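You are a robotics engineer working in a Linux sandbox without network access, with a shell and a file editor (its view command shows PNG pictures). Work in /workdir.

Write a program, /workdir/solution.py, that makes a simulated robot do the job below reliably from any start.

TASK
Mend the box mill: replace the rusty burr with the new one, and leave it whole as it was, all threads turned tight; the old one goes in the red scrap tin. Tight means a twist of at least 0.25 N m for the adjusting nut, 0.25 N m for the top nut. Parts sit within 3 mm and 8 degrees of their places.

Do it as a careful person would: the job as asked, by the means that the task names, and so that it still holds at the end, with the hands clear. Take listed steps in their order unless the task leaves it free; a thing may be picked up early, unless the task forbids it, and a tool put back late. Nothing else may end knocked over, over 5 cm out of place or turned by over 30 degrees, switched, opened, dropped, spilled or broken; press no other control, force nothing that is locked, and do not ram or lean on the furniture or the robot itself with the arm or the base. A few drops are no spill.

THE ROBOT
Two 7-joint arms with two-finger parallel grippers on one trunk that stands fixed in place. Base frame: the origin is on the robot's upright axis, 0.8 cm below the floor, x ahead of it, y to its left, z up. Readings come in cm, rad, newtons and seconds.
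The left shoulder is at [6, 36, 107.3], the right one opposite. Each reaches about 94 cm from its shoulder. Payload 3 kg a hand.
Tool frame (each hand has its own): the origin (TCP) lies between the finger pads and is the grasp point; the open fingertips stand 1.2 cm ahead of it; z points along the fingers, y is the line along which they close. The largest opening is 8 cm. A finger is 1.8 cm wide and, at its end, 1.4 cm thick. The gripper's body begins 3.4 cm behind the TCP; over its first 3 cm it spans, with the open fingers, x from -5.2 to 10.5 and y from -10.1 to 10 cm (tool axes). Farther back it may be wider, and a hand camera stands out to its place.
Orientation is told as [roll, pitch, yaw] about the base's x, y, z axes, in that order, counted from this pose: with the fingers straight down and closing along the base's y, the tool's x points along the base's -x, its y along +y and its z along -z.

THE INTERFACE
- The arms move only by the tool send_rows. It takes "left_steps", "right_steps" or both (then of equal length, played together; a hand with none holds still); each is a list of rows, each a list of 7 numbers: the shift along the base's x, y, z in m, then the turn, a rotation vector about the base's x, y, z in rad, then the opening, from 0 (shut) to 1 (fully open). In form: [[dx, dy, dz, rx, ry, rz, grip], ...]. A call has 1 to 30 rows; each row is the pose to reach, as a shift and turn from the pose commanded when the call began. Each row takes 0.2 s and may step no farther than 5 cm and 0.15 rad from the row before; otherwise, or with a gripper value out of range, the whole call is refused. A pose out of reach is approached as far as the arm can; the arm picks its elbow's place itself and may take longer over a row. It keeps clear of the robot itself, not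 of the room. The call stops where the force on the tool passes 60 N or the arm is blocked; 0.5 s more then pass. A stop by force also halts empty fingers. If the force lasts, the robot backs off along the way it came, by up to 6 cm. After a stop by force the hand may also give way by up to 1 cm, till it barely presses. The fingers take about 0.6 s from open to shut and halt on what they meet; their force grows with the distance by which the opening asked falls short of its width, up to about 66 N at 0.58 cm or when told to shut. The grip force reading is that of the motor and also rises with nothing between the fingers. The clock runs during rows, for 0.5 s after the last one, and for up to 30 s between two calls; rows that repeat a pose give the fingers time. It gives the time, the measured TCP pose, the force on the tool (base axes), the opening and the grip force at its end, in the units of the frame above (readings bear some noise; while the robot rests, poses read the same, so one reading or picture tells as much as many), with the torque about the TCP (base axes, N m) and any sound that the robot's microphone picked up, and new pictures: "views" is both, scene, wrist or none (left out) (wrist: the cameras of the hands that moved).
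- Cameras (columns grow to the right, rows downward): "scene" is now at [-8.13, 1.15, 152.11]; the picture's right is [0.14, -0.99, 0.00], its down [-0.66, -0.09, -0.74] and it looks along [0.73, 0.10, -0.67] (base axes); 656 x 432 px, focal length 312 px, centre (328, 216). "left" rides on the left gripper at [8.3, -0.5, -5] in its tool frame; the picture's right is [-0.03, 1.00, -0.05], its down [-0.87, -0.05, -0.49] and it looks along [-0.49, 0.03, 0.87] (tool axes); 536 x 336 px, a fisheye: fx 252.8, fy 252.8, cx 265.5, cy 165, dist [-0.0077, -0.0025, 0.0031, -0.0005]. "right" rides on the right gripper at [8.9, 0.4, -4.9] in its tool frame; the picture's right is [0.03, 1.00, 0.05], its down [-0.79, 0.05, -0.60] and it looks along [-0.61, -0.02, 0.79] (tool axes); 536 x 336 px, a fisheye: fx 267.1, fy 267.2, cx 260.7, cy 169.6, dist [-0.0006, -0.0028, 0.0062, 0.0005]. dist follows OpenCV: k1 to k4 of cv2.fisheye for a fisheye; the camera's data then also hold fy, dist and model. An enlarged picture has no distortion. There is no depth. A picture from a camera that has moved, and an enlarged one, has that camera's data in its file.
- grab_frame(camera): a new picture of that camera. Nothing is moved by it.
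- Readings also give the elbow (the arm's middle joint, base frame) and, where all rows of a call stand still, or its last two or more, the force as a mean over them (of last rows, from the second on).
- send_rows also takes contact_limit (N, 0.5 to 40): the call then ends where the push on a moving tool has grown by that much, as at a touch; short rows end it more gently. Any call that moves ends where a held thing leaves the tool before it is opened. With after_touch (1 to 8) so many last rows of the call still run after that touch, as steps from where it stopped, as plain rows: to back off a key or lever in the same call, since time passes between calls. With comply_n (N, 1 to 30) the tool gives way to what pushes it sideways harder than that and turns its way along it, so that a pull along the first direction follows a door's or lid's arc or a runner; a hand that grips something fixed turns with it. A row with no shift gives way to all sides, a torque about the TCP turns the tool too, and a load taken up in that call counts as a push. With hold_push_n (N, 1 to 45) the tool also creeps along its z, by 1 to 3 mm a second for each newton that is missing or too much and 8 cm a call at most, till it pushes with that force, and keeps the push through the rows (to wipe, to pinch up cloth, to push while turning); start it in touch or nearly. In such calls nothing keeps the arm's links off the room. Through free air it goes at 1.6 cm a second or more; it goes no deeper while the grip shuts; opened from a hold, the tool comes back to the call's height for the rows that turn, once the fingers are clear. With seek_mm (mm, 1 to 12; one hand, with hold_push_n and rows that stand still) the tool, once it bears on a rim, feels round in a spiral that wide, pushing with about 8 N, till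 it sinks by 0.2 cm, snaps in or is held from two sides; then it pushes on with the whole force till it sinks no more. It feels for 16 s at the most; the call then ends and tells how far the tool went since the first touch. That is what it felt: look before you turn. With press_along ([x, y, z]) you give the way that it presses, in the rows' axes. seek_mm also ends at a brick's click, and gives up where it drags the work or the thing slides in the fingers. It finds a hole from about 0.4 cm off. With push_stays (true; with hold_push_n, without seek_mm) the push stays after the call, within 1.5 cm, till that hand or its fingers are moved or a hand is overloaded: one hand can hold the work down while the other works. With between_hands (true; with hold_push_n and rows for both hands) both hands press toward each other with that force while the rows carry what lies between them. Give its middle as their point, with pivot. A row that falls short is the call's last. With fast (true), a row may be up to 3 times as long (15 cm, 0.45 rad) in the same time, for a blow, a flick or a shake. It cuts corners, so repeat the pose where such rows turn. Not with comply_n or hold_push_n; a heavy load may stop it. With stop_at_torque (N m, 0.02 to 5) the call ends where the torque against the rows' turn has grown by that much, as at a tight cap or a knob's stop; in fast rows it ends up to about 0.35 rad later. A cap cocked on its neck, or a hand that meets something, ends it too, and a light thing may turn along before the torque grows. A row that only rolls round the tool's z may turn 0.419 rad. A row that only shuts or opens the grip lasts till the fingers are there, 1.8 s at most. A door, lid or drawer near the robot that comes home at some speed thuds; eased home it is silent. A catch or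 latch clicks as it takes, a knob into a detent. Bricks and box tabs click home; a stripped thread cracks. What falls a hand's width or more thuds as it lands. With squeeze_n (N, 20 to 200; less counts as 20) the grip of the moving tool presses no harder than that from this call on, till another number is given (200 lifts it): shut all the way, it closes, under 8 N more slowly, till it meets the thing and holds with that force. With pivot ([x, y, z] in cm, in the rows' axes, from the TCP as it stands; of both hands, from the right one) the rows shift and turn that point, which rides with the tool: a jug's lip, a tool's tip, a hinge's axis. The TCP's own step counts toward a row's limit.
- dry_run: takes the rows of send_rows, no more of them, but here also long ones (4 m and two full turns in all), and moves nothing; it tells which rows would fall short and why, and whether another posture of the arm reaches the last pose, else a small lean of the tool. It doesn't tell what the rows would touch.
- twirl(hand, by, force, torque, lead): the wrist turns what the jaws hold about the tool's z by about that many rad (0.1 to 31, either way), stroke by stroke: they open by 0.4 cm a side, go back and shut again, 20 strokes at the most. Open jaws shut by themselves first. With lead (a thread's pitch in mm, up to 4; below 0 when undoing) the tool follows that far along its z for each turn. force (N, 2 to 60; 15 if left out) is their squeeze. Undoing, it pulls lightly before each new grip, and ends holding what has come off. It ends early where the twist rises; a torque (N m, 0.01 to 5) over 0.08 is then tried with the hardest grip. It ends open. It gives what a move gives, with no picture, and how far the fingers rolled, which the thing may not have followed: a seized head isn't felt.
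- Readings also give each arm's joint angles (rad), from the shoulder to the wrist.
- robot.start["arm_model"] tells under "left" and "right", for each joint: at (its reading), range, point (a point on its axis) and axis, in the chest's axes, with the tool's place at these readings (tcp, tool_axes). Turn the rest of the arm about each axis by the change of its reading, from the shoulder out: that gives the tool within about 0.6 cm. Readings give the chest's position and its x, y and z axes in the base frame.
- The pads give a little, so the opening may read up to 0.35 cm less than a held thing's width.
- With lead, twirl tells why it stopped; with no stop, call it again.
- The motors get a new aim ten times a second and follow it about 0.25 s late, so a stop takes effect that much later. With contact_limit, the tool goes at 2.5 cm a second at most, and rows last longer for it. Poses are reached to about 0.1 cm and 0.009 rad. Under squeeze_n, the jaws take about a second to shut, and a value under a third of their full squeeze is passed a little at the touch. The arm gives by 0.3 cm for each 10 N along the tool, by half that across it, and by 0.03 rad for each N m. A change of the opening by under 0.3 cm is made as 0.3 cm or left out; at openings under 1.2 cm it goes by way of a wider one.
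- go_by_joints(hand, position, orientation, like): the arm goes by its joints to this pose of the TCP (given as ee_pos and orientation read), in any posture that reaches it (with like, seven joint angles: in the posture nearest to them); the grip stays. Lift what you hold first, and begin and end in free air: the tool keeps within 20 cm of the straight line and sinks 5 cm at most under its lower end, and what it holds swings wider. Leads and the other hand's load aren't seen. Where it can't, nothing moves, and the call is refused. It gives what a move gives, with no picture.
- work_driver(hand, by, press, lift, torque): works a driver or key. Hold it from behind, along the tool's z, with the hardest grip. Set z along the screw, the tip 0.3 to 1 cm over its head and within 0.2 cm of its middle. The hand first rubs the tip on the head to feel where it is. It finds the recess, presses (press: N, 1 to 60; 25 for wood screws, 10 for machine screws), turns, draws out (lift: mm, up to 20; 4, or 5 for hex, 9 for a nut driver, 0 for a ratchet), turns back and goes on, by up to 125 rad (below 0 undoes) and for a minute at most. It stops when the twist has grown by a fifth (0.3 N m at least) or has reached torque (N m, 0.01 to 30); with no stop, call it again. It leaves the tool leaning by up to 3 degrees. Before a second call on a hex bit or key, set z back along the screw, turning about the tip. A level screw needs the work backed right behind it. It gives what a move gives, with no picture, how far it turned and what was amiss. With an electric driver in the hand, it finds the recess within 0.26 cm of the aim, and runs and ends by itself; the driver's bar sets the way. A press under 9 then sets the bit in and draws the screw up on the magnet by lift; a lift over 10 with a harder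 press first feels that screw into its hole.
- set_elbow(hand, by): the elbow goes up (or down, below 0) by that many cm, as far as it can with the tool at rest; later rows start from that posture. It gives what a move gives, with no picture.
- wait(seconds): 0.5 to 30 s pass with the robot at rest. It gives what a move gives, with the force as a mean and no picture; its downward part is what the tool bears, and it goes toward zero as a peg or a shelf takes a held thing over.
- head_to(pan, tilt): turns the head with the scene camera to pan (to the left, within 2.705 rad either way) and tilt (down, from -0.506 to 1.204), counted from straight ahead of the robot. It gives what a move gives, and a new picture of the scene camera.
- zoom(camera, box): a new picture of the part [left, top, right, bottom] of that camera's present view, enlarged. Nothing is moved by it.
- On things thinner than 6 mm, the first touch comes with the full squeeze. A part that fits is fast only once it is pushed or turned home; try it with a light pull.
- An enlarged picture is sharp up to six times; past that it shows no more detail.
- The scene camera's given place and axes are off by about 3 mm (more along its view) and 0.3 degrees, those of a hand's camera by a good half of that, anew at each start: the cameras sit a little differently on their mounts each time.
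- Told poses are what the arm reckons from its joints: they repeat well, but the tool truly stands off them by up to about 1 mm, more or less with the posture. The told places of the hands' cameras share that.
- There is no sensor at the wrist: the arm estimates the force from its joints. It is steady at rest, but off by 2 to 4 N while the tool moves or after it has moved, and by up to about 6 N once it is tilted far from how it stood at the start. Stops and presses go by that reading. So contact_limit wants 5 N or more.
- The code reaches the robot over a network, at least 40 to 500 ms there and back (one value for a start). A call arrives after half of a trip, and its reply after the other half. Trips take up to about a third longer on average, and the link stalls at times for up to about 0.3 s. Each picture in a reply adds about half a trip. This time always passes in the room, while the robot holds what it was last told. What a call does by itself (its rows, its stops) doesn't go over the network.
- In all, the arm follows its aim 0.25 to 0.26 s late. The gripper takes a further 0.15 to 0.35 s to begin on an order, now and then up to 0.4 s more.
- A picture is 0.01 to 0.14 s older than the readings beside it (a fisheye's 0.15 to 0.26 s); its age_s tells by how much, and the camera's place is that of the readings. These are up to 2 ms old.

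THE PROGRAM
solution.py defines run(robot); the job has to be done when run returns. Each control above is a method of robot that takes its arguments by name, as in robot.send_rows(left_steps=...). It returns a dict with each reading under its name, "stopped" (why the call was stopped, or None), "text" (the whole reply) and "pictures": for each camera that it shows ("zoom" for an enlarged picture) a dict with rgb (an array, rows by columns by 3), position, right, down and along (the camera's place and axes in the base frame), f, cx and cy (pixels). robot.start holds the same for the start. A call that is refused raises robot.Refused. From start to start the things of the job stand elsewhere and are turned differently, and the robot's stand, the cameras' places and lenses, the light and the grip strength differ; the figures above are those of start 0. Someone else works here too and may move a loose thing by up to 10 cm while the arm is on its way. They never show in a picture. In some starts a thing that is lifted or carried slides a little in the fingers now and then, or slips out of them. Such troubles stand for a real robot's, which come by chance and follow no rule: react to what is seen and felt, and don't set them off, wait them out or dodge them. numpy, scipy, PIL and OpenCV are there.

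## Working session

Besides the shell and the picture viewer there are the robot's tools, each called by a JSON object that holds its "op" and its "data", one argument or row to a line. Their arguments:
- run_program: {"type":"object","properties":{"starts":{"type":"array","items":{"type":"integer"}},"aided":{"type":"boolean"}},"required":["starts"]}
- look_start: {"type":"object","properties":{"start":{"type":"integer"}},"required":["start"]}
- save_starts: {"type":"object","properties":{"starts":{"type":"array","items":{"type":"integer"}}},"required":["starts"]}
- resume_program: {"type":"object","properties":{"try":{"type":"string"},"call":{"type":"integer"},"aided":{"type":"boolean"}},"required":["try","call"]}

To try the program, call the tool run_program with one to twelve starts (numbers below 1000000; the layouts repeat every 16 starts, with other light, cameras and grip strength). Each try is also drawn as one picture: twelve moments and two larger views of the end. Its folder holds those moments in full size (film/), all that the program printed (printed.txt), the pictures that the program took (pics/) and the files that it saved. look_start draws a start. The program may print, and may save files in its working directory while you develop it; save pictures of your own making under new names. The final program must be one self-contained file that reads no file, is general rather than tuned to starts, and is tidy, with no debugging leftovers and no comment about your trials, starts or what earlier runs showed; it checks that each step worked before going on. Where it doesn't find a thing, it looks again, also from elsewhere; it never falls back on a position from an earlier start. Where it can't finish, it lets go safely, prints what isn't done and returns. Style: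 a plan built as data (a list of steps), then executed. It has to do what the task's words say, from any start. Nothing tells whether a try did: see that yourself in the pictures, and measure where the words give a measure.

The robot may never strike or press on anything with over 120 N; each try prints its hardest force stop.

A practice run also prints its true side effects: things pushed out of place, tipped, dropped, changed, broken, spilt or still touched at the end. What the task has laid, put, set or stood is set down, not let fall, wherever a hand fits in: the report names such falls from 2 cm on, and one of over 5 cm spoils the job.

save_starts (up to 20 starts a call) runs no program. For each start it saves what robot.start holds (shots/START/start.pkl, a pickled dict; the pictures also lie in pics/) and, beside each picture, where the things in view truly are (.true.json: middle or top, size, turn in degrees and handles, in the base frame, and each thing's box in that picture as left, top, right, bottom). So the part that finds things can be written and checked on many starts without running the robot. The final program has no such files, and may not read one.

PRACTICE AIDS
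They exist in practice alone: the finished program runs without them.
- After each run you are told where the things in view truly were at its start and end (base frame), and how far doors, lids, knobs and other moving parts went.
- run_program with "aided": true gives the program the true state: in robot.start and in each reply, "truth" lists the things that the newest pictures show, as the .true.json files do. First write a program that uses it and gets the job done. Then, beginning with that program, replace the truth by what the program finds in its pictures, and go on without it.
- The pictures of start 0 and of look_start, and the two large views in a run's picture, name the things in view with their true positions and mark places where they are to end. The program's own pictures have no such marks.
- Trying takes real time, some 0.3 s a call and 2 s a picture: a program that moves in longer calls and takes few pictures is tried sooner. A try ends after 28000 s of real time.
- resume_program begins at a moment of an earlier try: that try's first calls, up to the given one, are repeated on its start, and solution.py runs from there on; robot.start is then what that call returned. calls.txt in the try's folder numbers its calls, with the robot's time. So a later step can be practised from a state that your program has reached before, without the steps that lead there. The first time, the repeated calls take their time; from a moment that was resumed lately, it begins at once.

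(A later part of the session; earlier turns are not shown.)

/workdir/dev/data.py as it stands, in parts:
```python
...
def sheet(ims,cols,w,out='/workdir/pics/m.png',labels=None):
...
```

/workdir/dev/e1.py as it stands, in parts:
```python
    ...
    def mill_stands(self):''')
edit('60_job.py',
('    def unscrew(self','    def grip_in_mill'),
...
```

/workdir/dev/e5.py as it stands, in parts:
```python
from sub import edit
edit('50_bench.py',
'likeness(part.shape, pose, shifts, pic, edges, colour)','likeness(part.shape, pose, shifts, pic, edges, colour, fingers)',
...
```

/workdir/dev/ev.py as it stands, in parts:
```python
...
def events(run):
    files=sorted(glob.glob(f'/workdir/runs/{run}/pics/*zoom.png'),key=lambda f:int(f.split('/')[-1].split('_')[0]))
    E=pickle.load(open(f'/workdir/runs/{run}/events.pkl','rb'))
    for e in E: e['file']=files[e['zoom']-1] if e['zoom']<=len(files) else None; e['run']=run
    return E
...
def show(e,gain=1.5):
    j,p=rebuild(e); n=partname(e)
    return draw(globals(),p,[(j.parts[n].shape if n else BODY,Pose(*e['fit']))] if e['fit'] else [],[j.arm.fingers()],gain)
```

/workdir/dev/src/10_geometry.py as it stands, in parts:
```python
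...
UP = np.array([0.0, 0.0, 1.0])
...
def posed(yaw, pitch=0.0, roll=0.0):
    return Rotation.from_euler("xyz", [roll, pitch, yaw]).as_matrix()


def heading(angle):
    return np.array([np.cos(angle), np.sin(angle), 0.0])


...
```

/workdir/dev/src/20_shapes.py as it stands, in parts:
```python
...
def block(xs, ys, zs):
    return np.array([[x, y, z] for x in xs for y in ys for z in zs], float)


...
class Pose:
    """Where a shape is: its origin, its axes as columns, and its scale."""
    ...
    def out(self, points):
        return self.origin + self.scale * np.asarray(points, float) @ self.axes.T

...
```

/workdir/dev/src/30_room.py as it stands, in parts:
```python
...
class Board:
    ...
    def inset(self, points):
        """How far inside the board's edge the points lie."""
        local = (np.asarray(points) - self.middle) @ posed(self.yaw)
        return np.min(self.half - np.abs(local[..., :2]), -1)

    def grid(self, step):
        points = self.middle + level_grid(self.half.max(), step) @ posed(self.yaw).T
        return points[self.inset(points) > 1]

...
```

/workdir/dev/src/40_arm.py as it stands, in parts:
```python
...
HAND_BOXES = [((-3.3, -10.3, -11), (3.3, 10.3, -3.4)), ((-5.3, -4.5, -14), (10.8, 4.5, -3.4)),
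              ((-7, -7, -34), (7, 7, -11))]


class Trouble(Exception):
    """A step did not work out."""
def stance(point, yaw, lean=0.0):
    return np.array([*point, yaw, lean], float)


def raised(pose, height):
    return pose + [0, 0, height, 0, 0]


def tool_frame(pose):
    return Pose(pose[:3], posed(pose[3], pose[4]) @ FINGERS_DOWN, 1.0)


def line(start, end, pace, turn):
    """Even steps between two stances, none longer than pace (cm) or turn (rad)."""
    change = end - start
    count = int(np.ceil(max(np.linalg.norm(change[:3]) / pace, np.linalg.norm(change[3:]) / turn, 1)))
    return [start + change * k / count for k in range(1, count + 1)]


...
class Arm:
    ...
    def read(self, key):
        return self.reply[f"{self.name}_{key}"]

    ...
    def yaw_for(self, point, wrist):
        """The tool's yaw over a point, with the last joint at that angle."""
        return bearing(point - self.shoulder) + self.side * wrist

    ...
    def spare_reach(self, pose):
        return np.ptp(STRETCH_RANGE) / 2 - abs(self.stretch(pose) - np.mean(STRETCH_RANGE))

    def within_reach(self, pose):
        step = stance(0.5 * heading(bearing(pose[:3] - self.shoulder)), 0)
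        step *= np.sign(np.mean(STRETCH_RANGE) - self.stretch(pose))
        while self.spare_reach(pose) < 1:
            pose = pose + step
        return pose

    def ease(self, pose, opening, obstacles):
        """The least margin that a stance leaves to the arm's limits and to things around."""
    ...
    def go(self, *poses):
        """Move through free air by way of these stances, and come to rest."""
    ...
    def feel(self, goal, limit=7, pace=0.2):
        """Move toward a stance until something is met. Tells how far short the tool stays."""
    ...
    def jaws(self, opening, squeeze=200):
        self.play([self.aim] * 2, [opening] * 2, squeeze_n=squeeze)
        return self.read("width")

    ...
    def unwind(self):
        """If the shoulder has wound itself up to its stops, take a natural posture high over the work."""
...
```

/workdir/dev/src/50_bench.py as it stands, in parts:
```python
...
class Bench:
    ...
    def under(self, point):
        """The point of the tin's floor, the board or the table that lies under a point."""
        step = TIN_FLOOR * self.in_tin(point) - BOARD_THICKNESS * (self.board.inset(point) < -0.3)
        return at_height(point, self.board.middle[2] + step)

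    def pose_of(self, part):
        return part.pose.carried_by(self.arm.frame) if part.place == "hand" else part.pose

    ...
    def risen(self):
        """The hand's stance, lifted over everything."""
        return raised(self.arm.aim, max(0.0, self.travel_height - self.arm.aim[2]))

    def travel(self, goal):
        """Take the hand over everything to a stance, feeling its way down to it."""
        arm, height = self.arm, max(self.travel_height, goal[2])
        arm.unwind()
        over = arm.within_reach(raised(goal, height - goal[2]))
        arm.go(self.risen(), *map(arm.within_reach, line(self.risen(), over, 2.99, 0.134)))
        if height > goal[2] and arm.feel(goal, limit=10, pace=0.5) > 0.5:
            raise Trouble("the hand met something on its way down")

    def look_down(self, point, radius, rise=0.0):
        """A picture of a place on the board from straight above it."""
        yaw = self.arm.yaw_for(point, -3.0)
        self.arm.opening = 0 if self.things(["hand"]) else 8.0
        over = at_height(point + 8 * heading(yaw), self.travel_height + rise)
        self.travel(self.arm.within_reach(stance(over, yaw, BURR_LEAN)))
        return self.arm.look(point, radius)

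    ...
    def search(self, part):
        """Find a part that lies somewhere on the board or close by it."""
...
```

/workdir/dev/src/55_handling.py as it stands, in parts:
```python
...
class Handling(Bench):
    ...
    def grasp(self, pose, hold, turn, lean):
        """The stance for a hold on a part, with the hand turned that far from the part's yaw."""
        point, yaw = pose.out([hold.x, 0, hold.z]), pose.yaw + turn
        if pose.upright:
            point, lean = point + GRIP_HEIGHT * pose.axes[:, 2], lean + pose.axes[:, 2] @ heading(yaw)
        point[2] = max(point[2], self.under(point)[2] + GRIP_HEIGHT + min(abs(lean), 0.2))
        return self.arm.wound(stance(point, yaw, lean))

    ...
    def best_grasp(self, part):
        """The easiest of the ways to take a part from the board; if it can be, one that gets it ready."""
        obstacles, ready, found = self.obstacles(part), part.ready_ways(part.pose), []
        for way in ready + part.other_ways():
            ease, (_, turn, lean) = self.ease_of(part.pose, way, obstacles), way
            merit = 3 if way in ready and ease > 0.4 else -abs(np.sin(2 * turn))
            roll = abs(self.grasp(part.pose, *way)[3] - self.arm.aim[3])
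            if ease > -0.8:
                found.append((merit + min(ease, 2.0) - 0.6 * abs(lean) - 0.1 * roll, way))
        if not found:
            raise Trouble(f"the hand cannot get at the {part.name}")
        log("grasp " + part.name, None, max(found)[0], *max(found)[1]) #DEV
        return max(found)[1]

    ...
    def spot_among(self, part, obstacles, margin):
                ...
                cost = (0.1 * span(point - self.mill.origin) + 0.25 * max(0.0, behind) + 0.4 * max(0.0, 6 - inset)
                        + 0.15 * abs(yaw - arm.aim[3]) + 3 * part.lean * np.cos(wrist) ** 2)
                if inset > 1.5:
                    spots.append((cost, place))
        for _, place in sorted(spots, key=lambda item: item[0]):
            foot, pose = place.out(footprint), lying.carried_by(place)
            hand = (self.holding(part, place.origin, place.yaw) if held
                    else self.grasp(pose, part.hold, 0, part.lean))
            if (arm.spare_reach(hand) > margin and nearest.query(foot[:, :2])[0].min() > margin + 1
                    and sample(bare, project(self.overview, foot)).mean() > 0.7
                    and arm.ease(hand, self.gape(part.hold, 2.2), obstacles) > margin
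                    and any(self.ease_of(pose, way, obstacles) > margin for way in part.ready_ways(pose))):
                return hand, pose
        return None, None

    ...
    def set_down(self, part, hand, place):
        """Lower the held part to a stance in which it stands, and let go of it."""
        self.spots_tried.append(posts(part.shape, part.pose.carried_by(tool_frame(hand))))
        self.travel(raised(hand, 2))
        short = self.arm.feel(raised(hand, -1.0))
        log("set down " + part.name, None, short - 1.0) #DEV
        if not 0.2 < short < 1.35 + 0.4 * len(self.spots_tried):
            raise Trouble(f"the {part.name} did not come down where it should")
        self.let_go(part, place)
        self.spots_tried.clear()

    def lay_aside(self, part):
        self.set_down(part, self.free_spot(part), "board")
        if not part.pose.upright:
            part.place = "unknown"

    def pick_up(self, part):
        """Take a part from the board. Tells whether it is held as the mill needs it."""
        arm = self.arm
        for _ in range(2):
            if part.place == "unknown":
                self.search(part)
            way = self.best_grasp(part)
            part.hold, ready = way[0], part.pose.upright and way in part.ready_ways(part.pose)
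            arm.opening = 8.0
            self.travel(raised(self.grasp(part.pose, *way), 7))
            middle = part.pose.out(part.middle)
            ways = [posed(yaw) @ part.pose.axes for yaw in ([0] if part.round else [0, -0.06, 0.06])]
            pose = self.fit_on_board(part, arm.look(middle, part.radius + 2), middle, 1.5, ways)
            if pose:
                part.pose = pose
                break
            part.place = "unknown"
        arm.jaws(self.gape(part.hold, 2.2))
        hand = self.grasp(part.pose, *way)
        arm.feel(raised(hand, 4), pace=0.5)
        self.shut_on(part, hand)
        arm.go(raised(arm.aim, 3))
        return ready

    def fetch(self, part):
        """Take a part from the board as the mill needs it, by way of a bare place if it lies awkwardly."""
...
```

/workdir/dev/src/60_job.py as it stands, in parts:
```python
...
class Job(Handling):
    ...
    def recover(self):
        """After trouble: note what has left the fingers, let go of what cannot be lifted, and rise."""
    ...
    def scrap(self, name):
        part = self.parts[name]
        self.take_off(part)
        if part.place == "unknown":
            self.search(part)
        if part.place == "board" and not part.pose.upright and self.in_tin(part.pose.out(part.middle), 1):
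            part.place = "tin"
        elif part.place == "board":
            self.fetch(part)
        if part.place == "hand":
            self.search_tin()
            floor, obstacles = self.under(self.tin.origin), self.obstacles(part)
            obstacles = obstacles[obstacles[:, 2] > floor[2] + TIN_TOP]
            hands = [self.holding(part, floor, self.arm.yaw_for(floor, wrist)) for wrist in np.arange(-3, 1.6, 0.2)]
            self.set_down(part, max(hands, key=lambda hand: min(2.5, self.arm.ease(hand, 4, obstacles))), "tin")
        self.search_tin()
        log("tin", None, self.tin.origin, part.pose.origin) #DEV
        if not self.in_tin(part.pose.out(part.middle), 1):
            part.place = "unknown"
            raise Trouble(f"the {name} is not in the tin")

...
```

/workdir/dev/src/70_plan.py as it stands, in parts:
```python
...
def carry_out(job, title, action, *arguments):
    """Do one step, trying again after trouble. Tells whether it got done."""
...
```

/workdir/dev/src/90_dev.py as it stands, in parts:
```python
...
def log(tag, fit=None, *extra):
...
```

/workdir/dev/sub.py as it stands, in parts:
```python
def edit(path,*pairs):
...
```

View /workdir/pics/m.png

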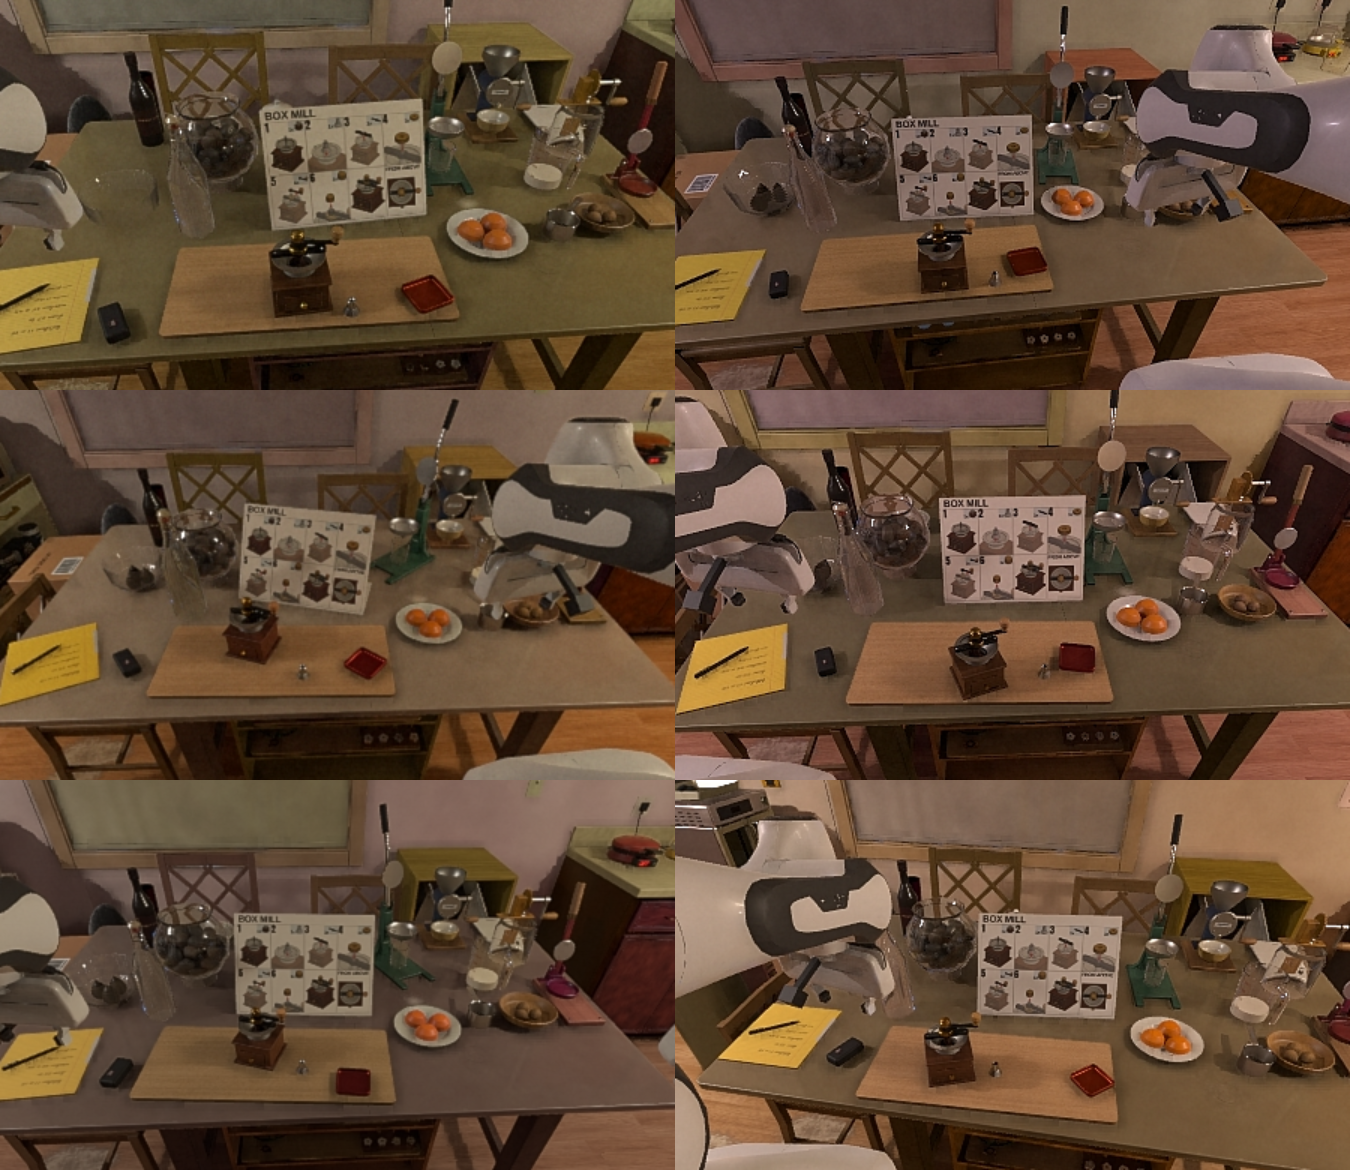

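```bash
cd /workdir/dev && python3 - <<'E'
from sub import edit
edit('40_arm.py','''((-7, -7, -34), (7, 7, -11))]
''','''((-7, -7, -34), (7, 7, -11))]
HAND_POINTS = np.vstack([block(*np.linspace(low, high, 5).T) for low, high in HAND_BOXES])
''')
edit('50_bench.py',
('    def travel(self, goal):','    def look_down('),
'''    def overhang(self, hand):
        """How far hand and wrist reach out behind the board, where tall things may stand."""
        points = tool_frame(hand).out(HAND_POINTS) - self.board.middle
        return (points[points[:, 2] < 35] @ heading(self.board.yaw) - self.board.half[0]).max(initial=0)

    def passable(self, hand):
        """A stance on the way, set more upright and drawn in as far as the room and the arm need."""
        while self.overhang(hand) > self.overhang(stance(hand[:3], hand[3])) + 1:
            hand = hand * [1, 1, 1, 1, 0.95]
        return self.arm.within_reach(hand)

    def travel(self, goal, surely_free=False):
        """Take the hand over everything to a stance, feeling its way down unless that is surely free."""
        arm, height = self.arm, max(self.travel_height, goal[2])
        arm.unwind()
        way = line(self.risen(), arm.within_reach(raised(goal, height - goal[2])), 2.99, 0.134)
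        arm.go(self.risen(), *map(self.passable, way[:-1]), way[-1], *[goal] * surely_free)
        if arm.aim[2] > goal[2] + 0.1 and arm.feel(goal, limit=10, pace=0.5) > 0.5:
            raise Trouble("the hand met something on its way down")

''')
edit('55_handling.py',
'''            roll = abs(self.grasp(part.pose, *way)[3] - self.arm.aim[3])
            if ease > -0.8:
                found.append((merit + min(ease, 2.0) - 0.6 * abs(lean) - 0.1 * roll, way))
''','''            hand = self.grasp(part.pose, *way)
            cost = 0.6 * abs(lean) + 0.1 * abs(hand[3] - self.arm.aim[3]) + 0.5 * self.overhang(hand)
            if ease > -0.8:
                found.append((merit + min(ease, 2.0) - cost, way))
''',
'''            if (arm.spare_reach(hand) > margin and nearest.query(foot[:, :2])[0].min() > margin + 1
''','''            if (arm.spare_reach(hand) > margin and self.overhang(hand) < 2 - margin
                    and nearest.query(foot[:, :2])[0].min() > margin + 1
''',
'''        self.travel(raised(hand, 2))
        short =''','''        self.travel(raised(hand, 5), surely_free=True)
        if self.arm.feel(raised(hand, 2), pace=0.5) > 0.5:
            raise Trouble(f"the {part.name} met something on its way down")
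        short =''',
'''        if not part.pose.upright:
            part.place = "unknown"
''','''        if part.pose.upright:
            part.pose = Pose(self.under(part.pose.origin), posed(part.pose.yaw), self.mill.scale)
        else:
            part.place = "unknown"
''')
edit('60_job.py',
'''            self.set_down(part, max(hands, key=lambda hand: min(2.5, self.arm.ease(hand, 4, obstacles))), "tin")
''','''            merits = [min(2.5, self.arm.ease(hand, 4, obstacles)) - self.overhang(hand) for hand in hands]
            self.set_down(part, hands[np.argmax(merits)], "tin")
''')
E
cd ..
python3 dev/t_plan.py 0 1 2 3 4 5 6 7 8 9 10 11 12 13 14 15
cat > dev/exp_topple.py <<'E'

def topple(job, name, first, last):
    part, arm = job.parts[name], job.arm
    if part.place == "unknown": job.search(part)
    if not part.pose.upright: return True
    job.fetch(part)
    obstacles = job.obstacles(part)
    lean = arm.aim[4]
    ways = [stance(p + 6 * UP, arm.yaw_for(p, w), lean + last) for p in job.board.grid(3) for w in (-1.9, -1.57, 1.57) if job.board.inset(p) > 8]
    near = cKDTree(obstacles[:, :2])
    low = max(ways, key=lambda h: min(2, arm.ease(h, 6, obstacles)) - job.overhang(h) + 0.3 * min(8, near.query(h[:2])[0]))
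    low[2] += job.board.middle[2] + 0.3 - tool_frame(low).out(HAND_POINTS)[:, 2].min()
    job.travel(raised(low, 2)); arm.feel(low); arm.jaws(arm.read("width") + 1)
    part.pose, part.place = job.pose_of(part), "unknown"
    arm.go(job.risen()); log("toppled " + name, None, low)
    job.search(part)
    return not part.pose.upright

def fetch_and_lay(job, name):
    job.fetch(job.parts[name]); job.lay_aside(job.parts[name])

def experiment(job, key):
    for name, turns in (("new burr", (-1.7, -1.8, -1.6)), ("top nut", (1.7, 1.6, 1.8))):
        for turn in turns:
            try:
                if topple(job, name, 0, turn): break
            except Trouble as e: print("topple", name, e); job.recover()
        print(name, job.parts[name].pose.upright, carry_out(job, "fetch " + name, fetch_and_lay, name))
E
python3 dev/mkresume.py dev/exp_topple.py 026_start9:155 024_start8:156 && python3 -c "import solution"
```

```text
0 l -16.2 [  8. -19.]i13 [-8. 16.]i6 [ -1. -20.]i4 [ 1. 19.]i10 burr [ -4. -12.] [4.71 0.68] [True, True, True, True] 7.6
1 r -8.9 [ 0. 22.]i4 [ 3. 18.]i7 [  5. -22.]i7 [  4. -14.]i10 burr [ -7. -12.] [4.52 0.68] [True, True, True, True] 10.3
2 l -3.4 [-12. -11.]i6 [-2. 26.]i11 [-6. 29.]i7 [-3. 17.]i12 burr [-15.  -3.] [3.93 0.68] [True, True, True, True] 4.7
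3 r 3.1 [-15. -15.]i5 [ -6. -20.]i13 [-6. 14.]i5 [ -6. -16.]i14 burr [-11.  -9.] [3.14 0.68] [True, True, True, True] 9.7
4 l -3.1 [ -6. -14.]i7 [-5. 16.]i4 [-2. 23.]i6 [ 4. 16.]i13 burr [-14. -19.] [4.12 0.68] [True, True, True, True] 5.3
5 l -22.2 [  3. -22.]i5 [ 10. -14.]i14 [-4. 22.]i8 [ 1. 16.]i11 burr [  4. -16.] [5.11 0.68] [True, True, True, True] 6.3
6 l -8.6 [ 2. 19.]i6 [ 7. 17.]i7 [ -6. -18.]i4 [  2. -17.]i11 burr [ -3. -12.] [4.52 0.68] [True, True, True, True] 4.7
7 l -20.7 [ 1. 17.]i8 [-6. 16.]i7 [  7. -23.]i13 [  3. -16.]i11 burr [ -4. -20.] [3.73 0.68] [True, True, True, True] 6.0
8 r -6.6 [ -6. -18.]i6 [-3. 18.]i4 [  9. -24.]i9 [  4. -16.]i15 burr [ -8. -14.] [4.71 0.68] [True, True, True, True] 6.6
9 l -9.1 [-5. 22.]i9 [ -2. -17.]i14 [-11.  20.]i8 [-3. 18.]i12 burr [ -5. -12.] [4.52 0.68] [True, True, True, True] 5.1
10 l -21.0 [-7. 13.]i8 [  6. -17.]i14 [-12.  14.]i5 [  1. -22.]i8 burr [  3. -12.] [4.91 0.68] [True, True, True, True] 4.6
11 l -6.8 [-9. 13.]i7 [-7. 18.]i8 [-0. 29.]i7 [-1. 18.]i14 burr [-12.   0.] [3.14 1.  ] [True, True, True, True] 5.2
12 l -4.8 [-4. 22.]i7 [ -3. -17.]i8 [-6. 15.]i6 [ 2. 17.]i13 burr [ -9. -20.] [4.32 0.68] [True, True, True, True] 5.2
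13 l -3.6 [ 3. 18.]i8 [-2. 18.]i8 [-9. 19.]i5 [ -7. -14.]i10 burr [-14. -11.] [4.32 0.68] [True, True, True, True] 5.7
14 l -3.5 [-6. 16.]i7 [ 1. 19.]i5 [-10.  20.]i4 [ -2. -17.]i10 burr [-11. -25.] [4.12 0.68] [True, True, True, True] 5.3
15 l -0.3 [-8. 15.]i8 [-2. 18.]i6 [-11.  20.]i5 [ -7. -15.]i11 burr [-15.  -8.] [4.52 0.68] [True, True, True, True] 5.1
026_start9:155 418.3 grasp new burr
024_start8:156 414.6 grasp new burr
```

{"op": "resume_program", "data": {
  "try": "026_start9",
  "call": 155,
  "aided": true
}}

```text
start 9: the program ran to its end; ended at 654 s after 124 calls; force stops 0; side effects: none; picture: runs/029_start9/film.png
truly, at the start (base frame, cm): wooden box mill middle [72.6, 25.9, 84.4], turned -101.0 degrees; new burr middle [67.7, 13.8, 78.5], turned -73.0 degrees; mill bridge middle [73.0, 25.9, 88.0], turned -101.0 degrees; box mill handle middle [72.3, 22.4, 91.3], turned -101.0 degrees; adjusting nut middle [73.0, 25.9, 88.9], turned -101.0 degrees; top nut middle [73.0, 25.9, 91.6], turned -101.0 degrees; rusty burr middle [73.0, 25.9, 85.9], turned -101.0 degrees; red scrap tin top [64.2, 0.3, 77.3], turned 1.0 degrees; red scrap tin middle [64.2, 0.3, 77.7], turned -89.0 degrees; measure button middle [60.1, 61.7, 78.7], slid to -0.0 (shut 0.0, open 0.3); laser measure middle [61.9, 61.5, 77.1], turned -4.0 degrees; mending board middle [70.6, 23.4, 76.3], turned -86.0 degrees
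truly, at the end (base frame, cm): wooden box mill middle [72.5, 25.9, 84.4], turned -101.0 degrees; new burr middle [73.7, 48.3, 78.0], turned -25.0 degrees; mill bridge middle [68.5, 43.8, 77.4], turned -68.0 degrees; box mill handle middle [73.6, 6.9, 78.8], turned -45.0 degrees; adjusting nut middle [62.7, 40.3, 77.4], turned 7.0 degrees; top nut middle [63.6, 10.2, 77.9], turned 115.0 degrees; rusty burr middle [64.2, 0.3, 78.9], turned -112.0 degrees; red scrap tin top [64.1, 0.3, 77.3], turned 1.0 degrees; mending board middle [70.6, 23.4, 76.3], turned -86.0 degrees; measure button middle [60.1, 61.7, 78.7], slid to -0.0 (shut 0.0, open 0.3); laser measure middle [61.9, 61.5, 77.1], turned -4.0 degrees; glass water bottle middle [89.5, 61.1, 90.3], turned -12.0 degrees
truly, parts that move: measure button slides from 0 (shut) to 3 (open) mm: -0 at the start, -0 to -0 on the way, -0 at the end
fetch new burr: the fingers did not close on the new burr
fetch new burr: the fingers did not close on the new burr
fetch new burr: the fingers did not close on the new burr
fetch new burr: the left arm did not get where it was sent
fetch new burr: the left arm did not get where it was sent
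fetch new burr: the left arm did not get where it was sent
fetch new burr: the left arm did not get where it was sent
new burr False False
topple top nut the left arm did not get where it was sent
topple top nut the left arm did not get where it was sent
topple top nut the left arm did not get where it was sent
fetch top nut: the left arm did not get where it was sent
fetch top nut: the left arm did not get where it was sent
fetch top nut: the left arm did not get where it was sent
fetch top nut: the left arm did not get where it was sent
fetch top nut: the left arm did not get where it was sent
fetch top nut: the left arm did not get where it was sent
fetch top nut: the left arm did not get where it was sent
top nut True False
t 654 calls 279 zooms 15 real 244 cpu 14
```

```bash
cd /workdir && grep -v '^    ' runs/029_start9/log.txt | cut -c1-190 | head -40; grep -m1 -B12 'TROUBLE the left arm' runs/029_start9/log.txt | cut -c1-300; grep -B2 'TROUBLE the fingers' runs/029_start9/log.txt | cut -c1-200; cat > /tmp/h.py <<'E'
import sys; sys.path.insert(0,'dev')
from ev import *
E=events('029_start9')
print([e for e in E if e['tag'].startswith('TROUBLE the left')][0]['reply']['text'][:600])
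sheet([show(x) for x in E if x['tag']=='on board new burr'],4,330)
E
python3 /tmp/h.py
```

```text
[158 t420 z0] grasp new burr true [67.7, 13.8, 78.5] [76.9, 80.1] tilt 0 | 3.83 [0.  1.9 1.5 1. ] 1.57 0.68
[161 t429 z1] on board new burr sup 0.79 yaw -180.0 tilt 0.0 err [-0.05 -0.08  0.02] true yaw -73.0 tilt 0 | 0.67 [0.79]
[171 t454 z1] toppled new burr true [73.7, 48.3, 78.0] [75.5, 80.4] tilt 105 | [71.09 48.38 84.69 -1.38 -1.02]
[173 t459 z2] spots | [ 0.39 73.27 47.92] [ 0.4  60.27 56.71] [ 0.34 53.12 50.21] [ 0.4  67.89 57.27]
[175 t463 z3] on board new burr sup 0.35 yaw -0.5 tilt 106.8 err [-14.66   9.77  -1.1 ] true yaw -25.0 tilt 105 | 0.39 [0.35 0.29 0.27 0.27]
[177 t465 z4] on board new burr sup 0.57 yaw -94.9 tilt 96.9 err [-8.21  9.69 -0.84] true yaw -25.0 tilt 105 | 0.41 [0.36 0.3  0.57 0.25]
[177 t465 z4] == fetch new burr | 
[177 t465 z4] grasp new burr true [73.7, 48.3, 78.0] [75.5, 80.4] tilt 105 | 4.53 [0.   2.75 1.5  1.  ] 1.57 -0.35
[180 t478 z5] on board new burr sup 0.14 yaw -94.2 tilt 97.2 err [-6.99  9.8  -0.8 ] true yaw -25.0 tilt 105 | 0.8 [0.14]
[182 t484 z6] spots | [ 0.34 73.74 48.28] [ 0.37 53.86 39.62] [ 0.17 55.99 45.91] [ 0.29 67.87 57.83]
[184 t488 z7] on board new burr sup 0.43 yaw -85.6 tilt 98.5 err [-19.99 -10.46  -0.88] true yaw -25.0 tilt 105 | 0.73 [0.43 0.42 0.4  0.2 ]
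[184 t488 z7] grasp new burr true [73.7, 48.3, 78.0] [75.5, 80.4] tilt 105 | 4.57 [0.   2.75 1.5  1.  ] -1.57 0.7
[187 t497 z8] on board new burr sup 0.62 yaw -85.8 tilt 88.7 err [-19.87 -10.64  -0.58] true yaw -25.0 tilt 105 | 0.71 [0.62]
[191 t505 z8] TROUBLE the fingers did not close on the new burr / fetch new burr true [73.7, 48.3, 78.0] [75.5, 80.4] tilt 105 | 
[194 t516 z8] == fetch new burr | 
[194 t516 z8] grasp new burr true [73.7, 48.3, 78.0] [75.5, 80.4] tilt 105 | 4.58 [0.   2.75 1.5  1.  ] -1.57 0.7
[197 t524 z9] on board new burr sup 0.63 yaw -85.9 tilt 88.3 err [-19.89 -10.21  -0.55] true yaw -25.0 tilt 105 | 0.71 [0.63]
[201 t532 z9] TROUBLE the fingers did not close on the new burr / fetch new burr true [73.7, 48.3, 78.0] [75.5, 80.4] tilt 105 | 
[204 t543 z9] == fetch new burr | 
[204 t543 z9] grasp new burr true [73.7, 48.3, 78.0] [75.5, 80.4] tilt 105 | 4.58 [0.   2.75 1.5  1.  ] -1.57 0.7
[207 t551 z10] on board new burr sup 0.63 yaw -85.8 tilt 88.1 err [-19.9  -10.3   -0.55] true yaw -25.0 tilt 105 | 0.71 [0.63]
[211 t559 z10] TROUBLE the fingers did not close on the new burr / fetch new burr true [73.7, 48.3, 78.0] [75.5, 80.4] tilt 105 | 
[214 t570 z10] == fetch new burr | 
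[214 t570 z10] grasp new burr true [73.7, 48.3, 78.0] [75.5, 80.4] tilt 105 | 4.58 [0.   2.75 1.5  1.  ] -1.57 0.7
[217 t578 z11] on board new burr sup 0.30 yaw -85.8 tilt 88.2 err [-19.89 -10.36  -0.55] true yaw -25.0 tilt 105 | 0.72 [0.3]
[219 t581 z12] spots | [ 0.34 67.99 57.52] [ 0.32 58.78 57.71] [ 0.26 73.3  45.86] [ 0.17 70.18 39.37]
[221 t585 z13] on board new burr sup 0.33 yaw -73.8 tilt 100.0 err [-8.18 11.59 -0.92] true yaw -25.0 tilt 105 | 0.87 [0.33 0.28 0.19 0.19]
[223 t588 z14] on board new burr sup 0.40 yaw -1.2 tilt 104.2 err [-14.64   9.66  -1.03] true yaw -25.0 tilt 105 | 0.38 [0.4  0.14 0.29 0.24]
[225 t592 z15] on board new burr sup 0.55 yaw 160.2 tilt 105.3 err [-0.1  -0.08  0.14] true yaw -25.0 tilt 105 | 0.72 [0.43 0.31 0.28 0.55]
[225 t592 z15] grasp new burr true [73.7, 48.3, 78.0] [75.5, 80.4] tilt 105 | 1.7 [0.   2.75 1.5  1.  ] 1.57 -0.35
[228 t597 z15] TROUBLE the left arm did not get where it was sent / fetch new burr true [73.7, 48.3, 78.0] [75.5, 80.4] tilt 105 | 
[229 t598 z15] == fetch new burr | 
[229 t598 z15] grasp new burr true [73.7, 48.3, 78.0] [75.5, 80.4] tilt 105 | 1.71 [0.   2.75 1.5  1.  ] 1.57 -0.35
[232 t601 z15] TROUBLE the left arm did not get where it was sent / fetch new burr true [73.7, 48.3, 78.0] [75.5, 80.4] tilt 105 | 
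[233 t602 z15] == fetch new burr | 
[233 t602 z15] grasp new burr true [73.7, 48.3, 78.0] [75.5, 80.4] tilt 105 | 1.71 [0.   2.75 1.5  1.  ] 1.57 -0.35
[236 t605 z15] TROUBLE the left arm did not get where it was sent / fetch new burr true [73.7, 48.3, 78.0] [75.5, 80.4] tilt 105 | 
[237 t606 z15] == fetch new burr | 
[237 t606 z15] grasp new burr true [73.7, 48.3, 78.0] [75.5, 80.4] tilt 105 | 1.71 [0.   2.75 1.5  1.  ] 1.57 -0.35
[240 t609 z15] TROUBLE the left arm did not get where it was sent / fetch new burr true [73.7, 48.3, 78.0] [75.5, 80.4] tilt 105 | 
    218 t580.9 n9 p[47.9, 36.56, 103.91] d[-0.03 -0.    0.01] o[-0.002, 0.682, -2.965] F[2.0, 2.1, 0.0] Tz-0.06 w7.96 q7 -1.969 e[ -3  47 137] {} 
[219 t581 z12] spots | [ 0.34 67.99 57.52] [ 0.32 58.78 57.71] [ 0.26 73.3  45.86] [ 0.17 70.18 39.37]
    220 t585.0 n10 p[60.87, 53.89, 96.82] d[-0.01  0.03 -0.08] o[0.0, 0.679, -2.668] F[1.3, -0.1, 0.4] Tz0.0 w7.96 q7 -1.806 e[ 19  38 137] {} 
[221 t585 z13] on board new burr sup 0.33 yaw -73.8 tilt 100.0 err [-8.18 11.59 -0.92] true yaw -25.0 tilt 105 | 0.87 [0.33 0.28 0.19 0.19]
    222 t588.1 n6 p[51.83, 53.66, 96.92] d[-0.06  0.    0.02] o[-0.004, 0.682, -2.616] F[1.8, 0.9, -0.4] Tz-0.02 w7.96 q7 -1.447 e[  8  45 139] {} 
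[223 t588 z14] on board new burr sup 0.40 yaw -1.2 tilt 104.2 err [-14.64   9.66  -1.03] true yaw -25.0 tilt 105 | 0.38 [0.4  0.14 0.29 0.24]
    224 t591.7 n8 p[65.61, 43.59, 96.88] d[-0.01 -0.01 -0.02] o[0.002, 0.682, -2.852] F[2.2, 1.2, 0.6] Tz-0.16 w7.96 q7 -1.058 e[ 25  29 133] {} 
[225 t592 z15] on board new burr sup 0.55 yaw 160.2 tilt 105.3 err [-0.1  -0.08  0.14] true yaw -25.0 tilt 105 | 0.72 [0.43 0.31 0.28 0.55]
[225 t592 z15] grasp new burr true [73.7, 48.3, 78.0] [75.5, 80.4] tilt 105 | 1.7 [0.   2.75 1.5  1.  ] 1.57 -0.35
    226 t595.3 n14 p[66.95, 44.51, 96.99] d[-7.   -4.68  0.09] o[0.002, 0.513, -2.707] F[0.3, 0.9, -1.3] Tz-0.07 w7.96 q7 0.133 e[ 29  32 130] {} 
    227 t596.2 n10 p[66.94, 44.51, 96.96] d[-7.01 -4.68  0.06] o[0.002, 0.513, -2.707] F[-0.1, 1.1, -1.5] Tz-0.08 w7.96 q7 0.133 e[ 29  32 130] {} 
    228 t597.0 n10 p[66.94, 44.51, 96.96] d[-7.01 -4.68  0.06] o[0.002, 0.513, -2.707] F[-0.1, 1.0, -1.7] Tz-0.07 w7.96 q7 0.131 e[ 29  32 130] {} 
[228 t597 z15] TROUBLE the left arm did not get where it was sent / fetch new burr true [73.7, 48.3, 78.0] [75.5, 80.4] tilt 105 | 
    190 t503.7 n10 p[52.76, 37.56, 77.42] d[ 0.   -0.02 -0.02] o[-0.002, 0.702, -3.067] F[0.2, 0.4, 0.1] Tz-0.01 w3.6 q7 -0.553 e[ 25  47 132] {'contact_limit': 7} 
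    191 t505.2 n2 p[52.74, 37.57, 77.42] d[-0.02 -0.01 -0.02] o[-0.001, 0.702, -3.075] F[0.5, 0.5, 0.3] Tz0.01 w0.0 q7 -0.553 e[ 25  47 132] {'squeeze_n': 200} 
[191 t505 z8] TROUBLE the fingers did not close on the new burr / fetch new burr true [73.7, 48.3, 78.0] [75.5, 80.4] tilt 105 | 
--
    200 t530.6 n10 p[52.74, 38.01, 77.44] d[ 0.01 -0.   -0.04] o[-0.003, 0.7, -3.074] F[1.0, 0.4, 2.4] Tz0.07 w3.64 q7 -0.543 e[ 25  47 132] {'contact_limit': 7} 
    201 t532.1 n2 p[52.74, 38.01, 77.45] d[ 0.01 -0.   -0.03] o[-0.003, 0.7, -3.074] F[0.9, 0.2, 2.5] Tz0.08 w0.0 q7 -0.543 e[ 25  47 132] {'squeeze_n': 200} 
[201 t532 z9] TROUBLE the fingers did not close on the new burr / fetch new burr true [73.7, 48.3, 78.0] [75.5, 80.4] tilt 105 | 
--
    210 t557.4 n10 p[52.73, 37.89, 77.51] d[ 0.   -0.03  0.02] o[-0.003, 0.7, -3.074] F[1.0, 0.8, 0.9] Tz0.01 w3.6 q7 -1.012 e[ 21  57 127] {'contact_limit': 7} 
    211 t559.1 n2 p[52.73, 37.89, 77.52] d[ 0.   -0.03  0.03] o[-0.003, 0.7, -3.074] F[1.2, 0.7, 0.8] Tz0.02 w0.0 q7 -1.012 e[ 21  57 127] {'squeeze_n': 200} 
[211 t559 z10] TROUBLE the fingers did not close on the new burr / fetch new burr true [73.7, 48.3, 78.0] [75.5, 80.4] tilt 105 | 
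t: 597.0
left_ee_pos: [66.94, 44.51, 96.96]
left_orientation: [0.002, 0.513, -2.707]
left_wrist_force: [-0.1, 1.0, -1.7]
left_wrist_torque: [0.01, -0.02, -0.07]
left_width: 7.96
left_gripper_force: 0.0
left_joint angles: [0.375, 0.567, -0.63, 1.609, -2.847, -0.576, 0.131]
left_elbow: [28.8, 32.21, 130.39]
left hand out of reach, approached as far as the arm can: row 1 (row 1: joint 5, 6 at its end (1 is at the shoulder); short by 0.9 cm and 0.122 rad)
right_ee_pos: [36.01, -49.97, 111.98]
right_orientation: [0.0, 0.0, 0.002]
right_wrist_force: [-0.4, -1.0, 0.5]
right_wrist_torque: [0.12, -0.01
```

View /workdir/pics/m.png

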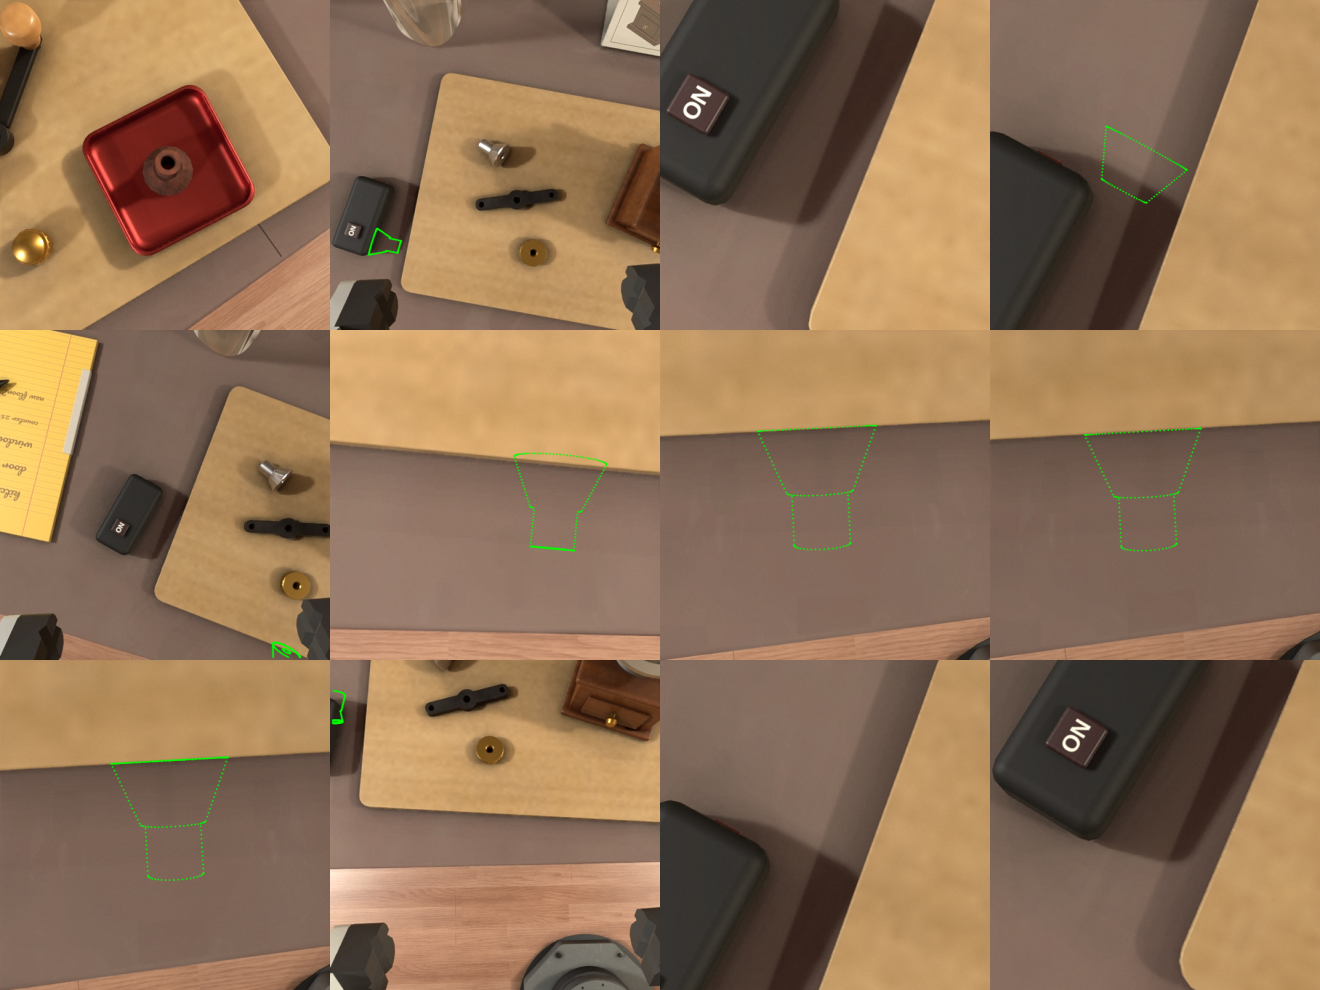

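```bash
cd /workdir && cat dev/src/*.py > solution.py && wc -l dev/src/*.py
```

```text
   95 dev/src/10_geometry.py
  265 dev/src/20_shapes.py
   94 dev/src/30_room.py
   73 dev/src/35_things.py
  231 dev/src/40_arm.py
  410 dev/src/50_bench.py
  174 dev/src/55_handling.py
  342 dev/src/60_job.py
   54 dev/src/70_plan.py
   70 dev/src/90_dev.py
 1808 total
```

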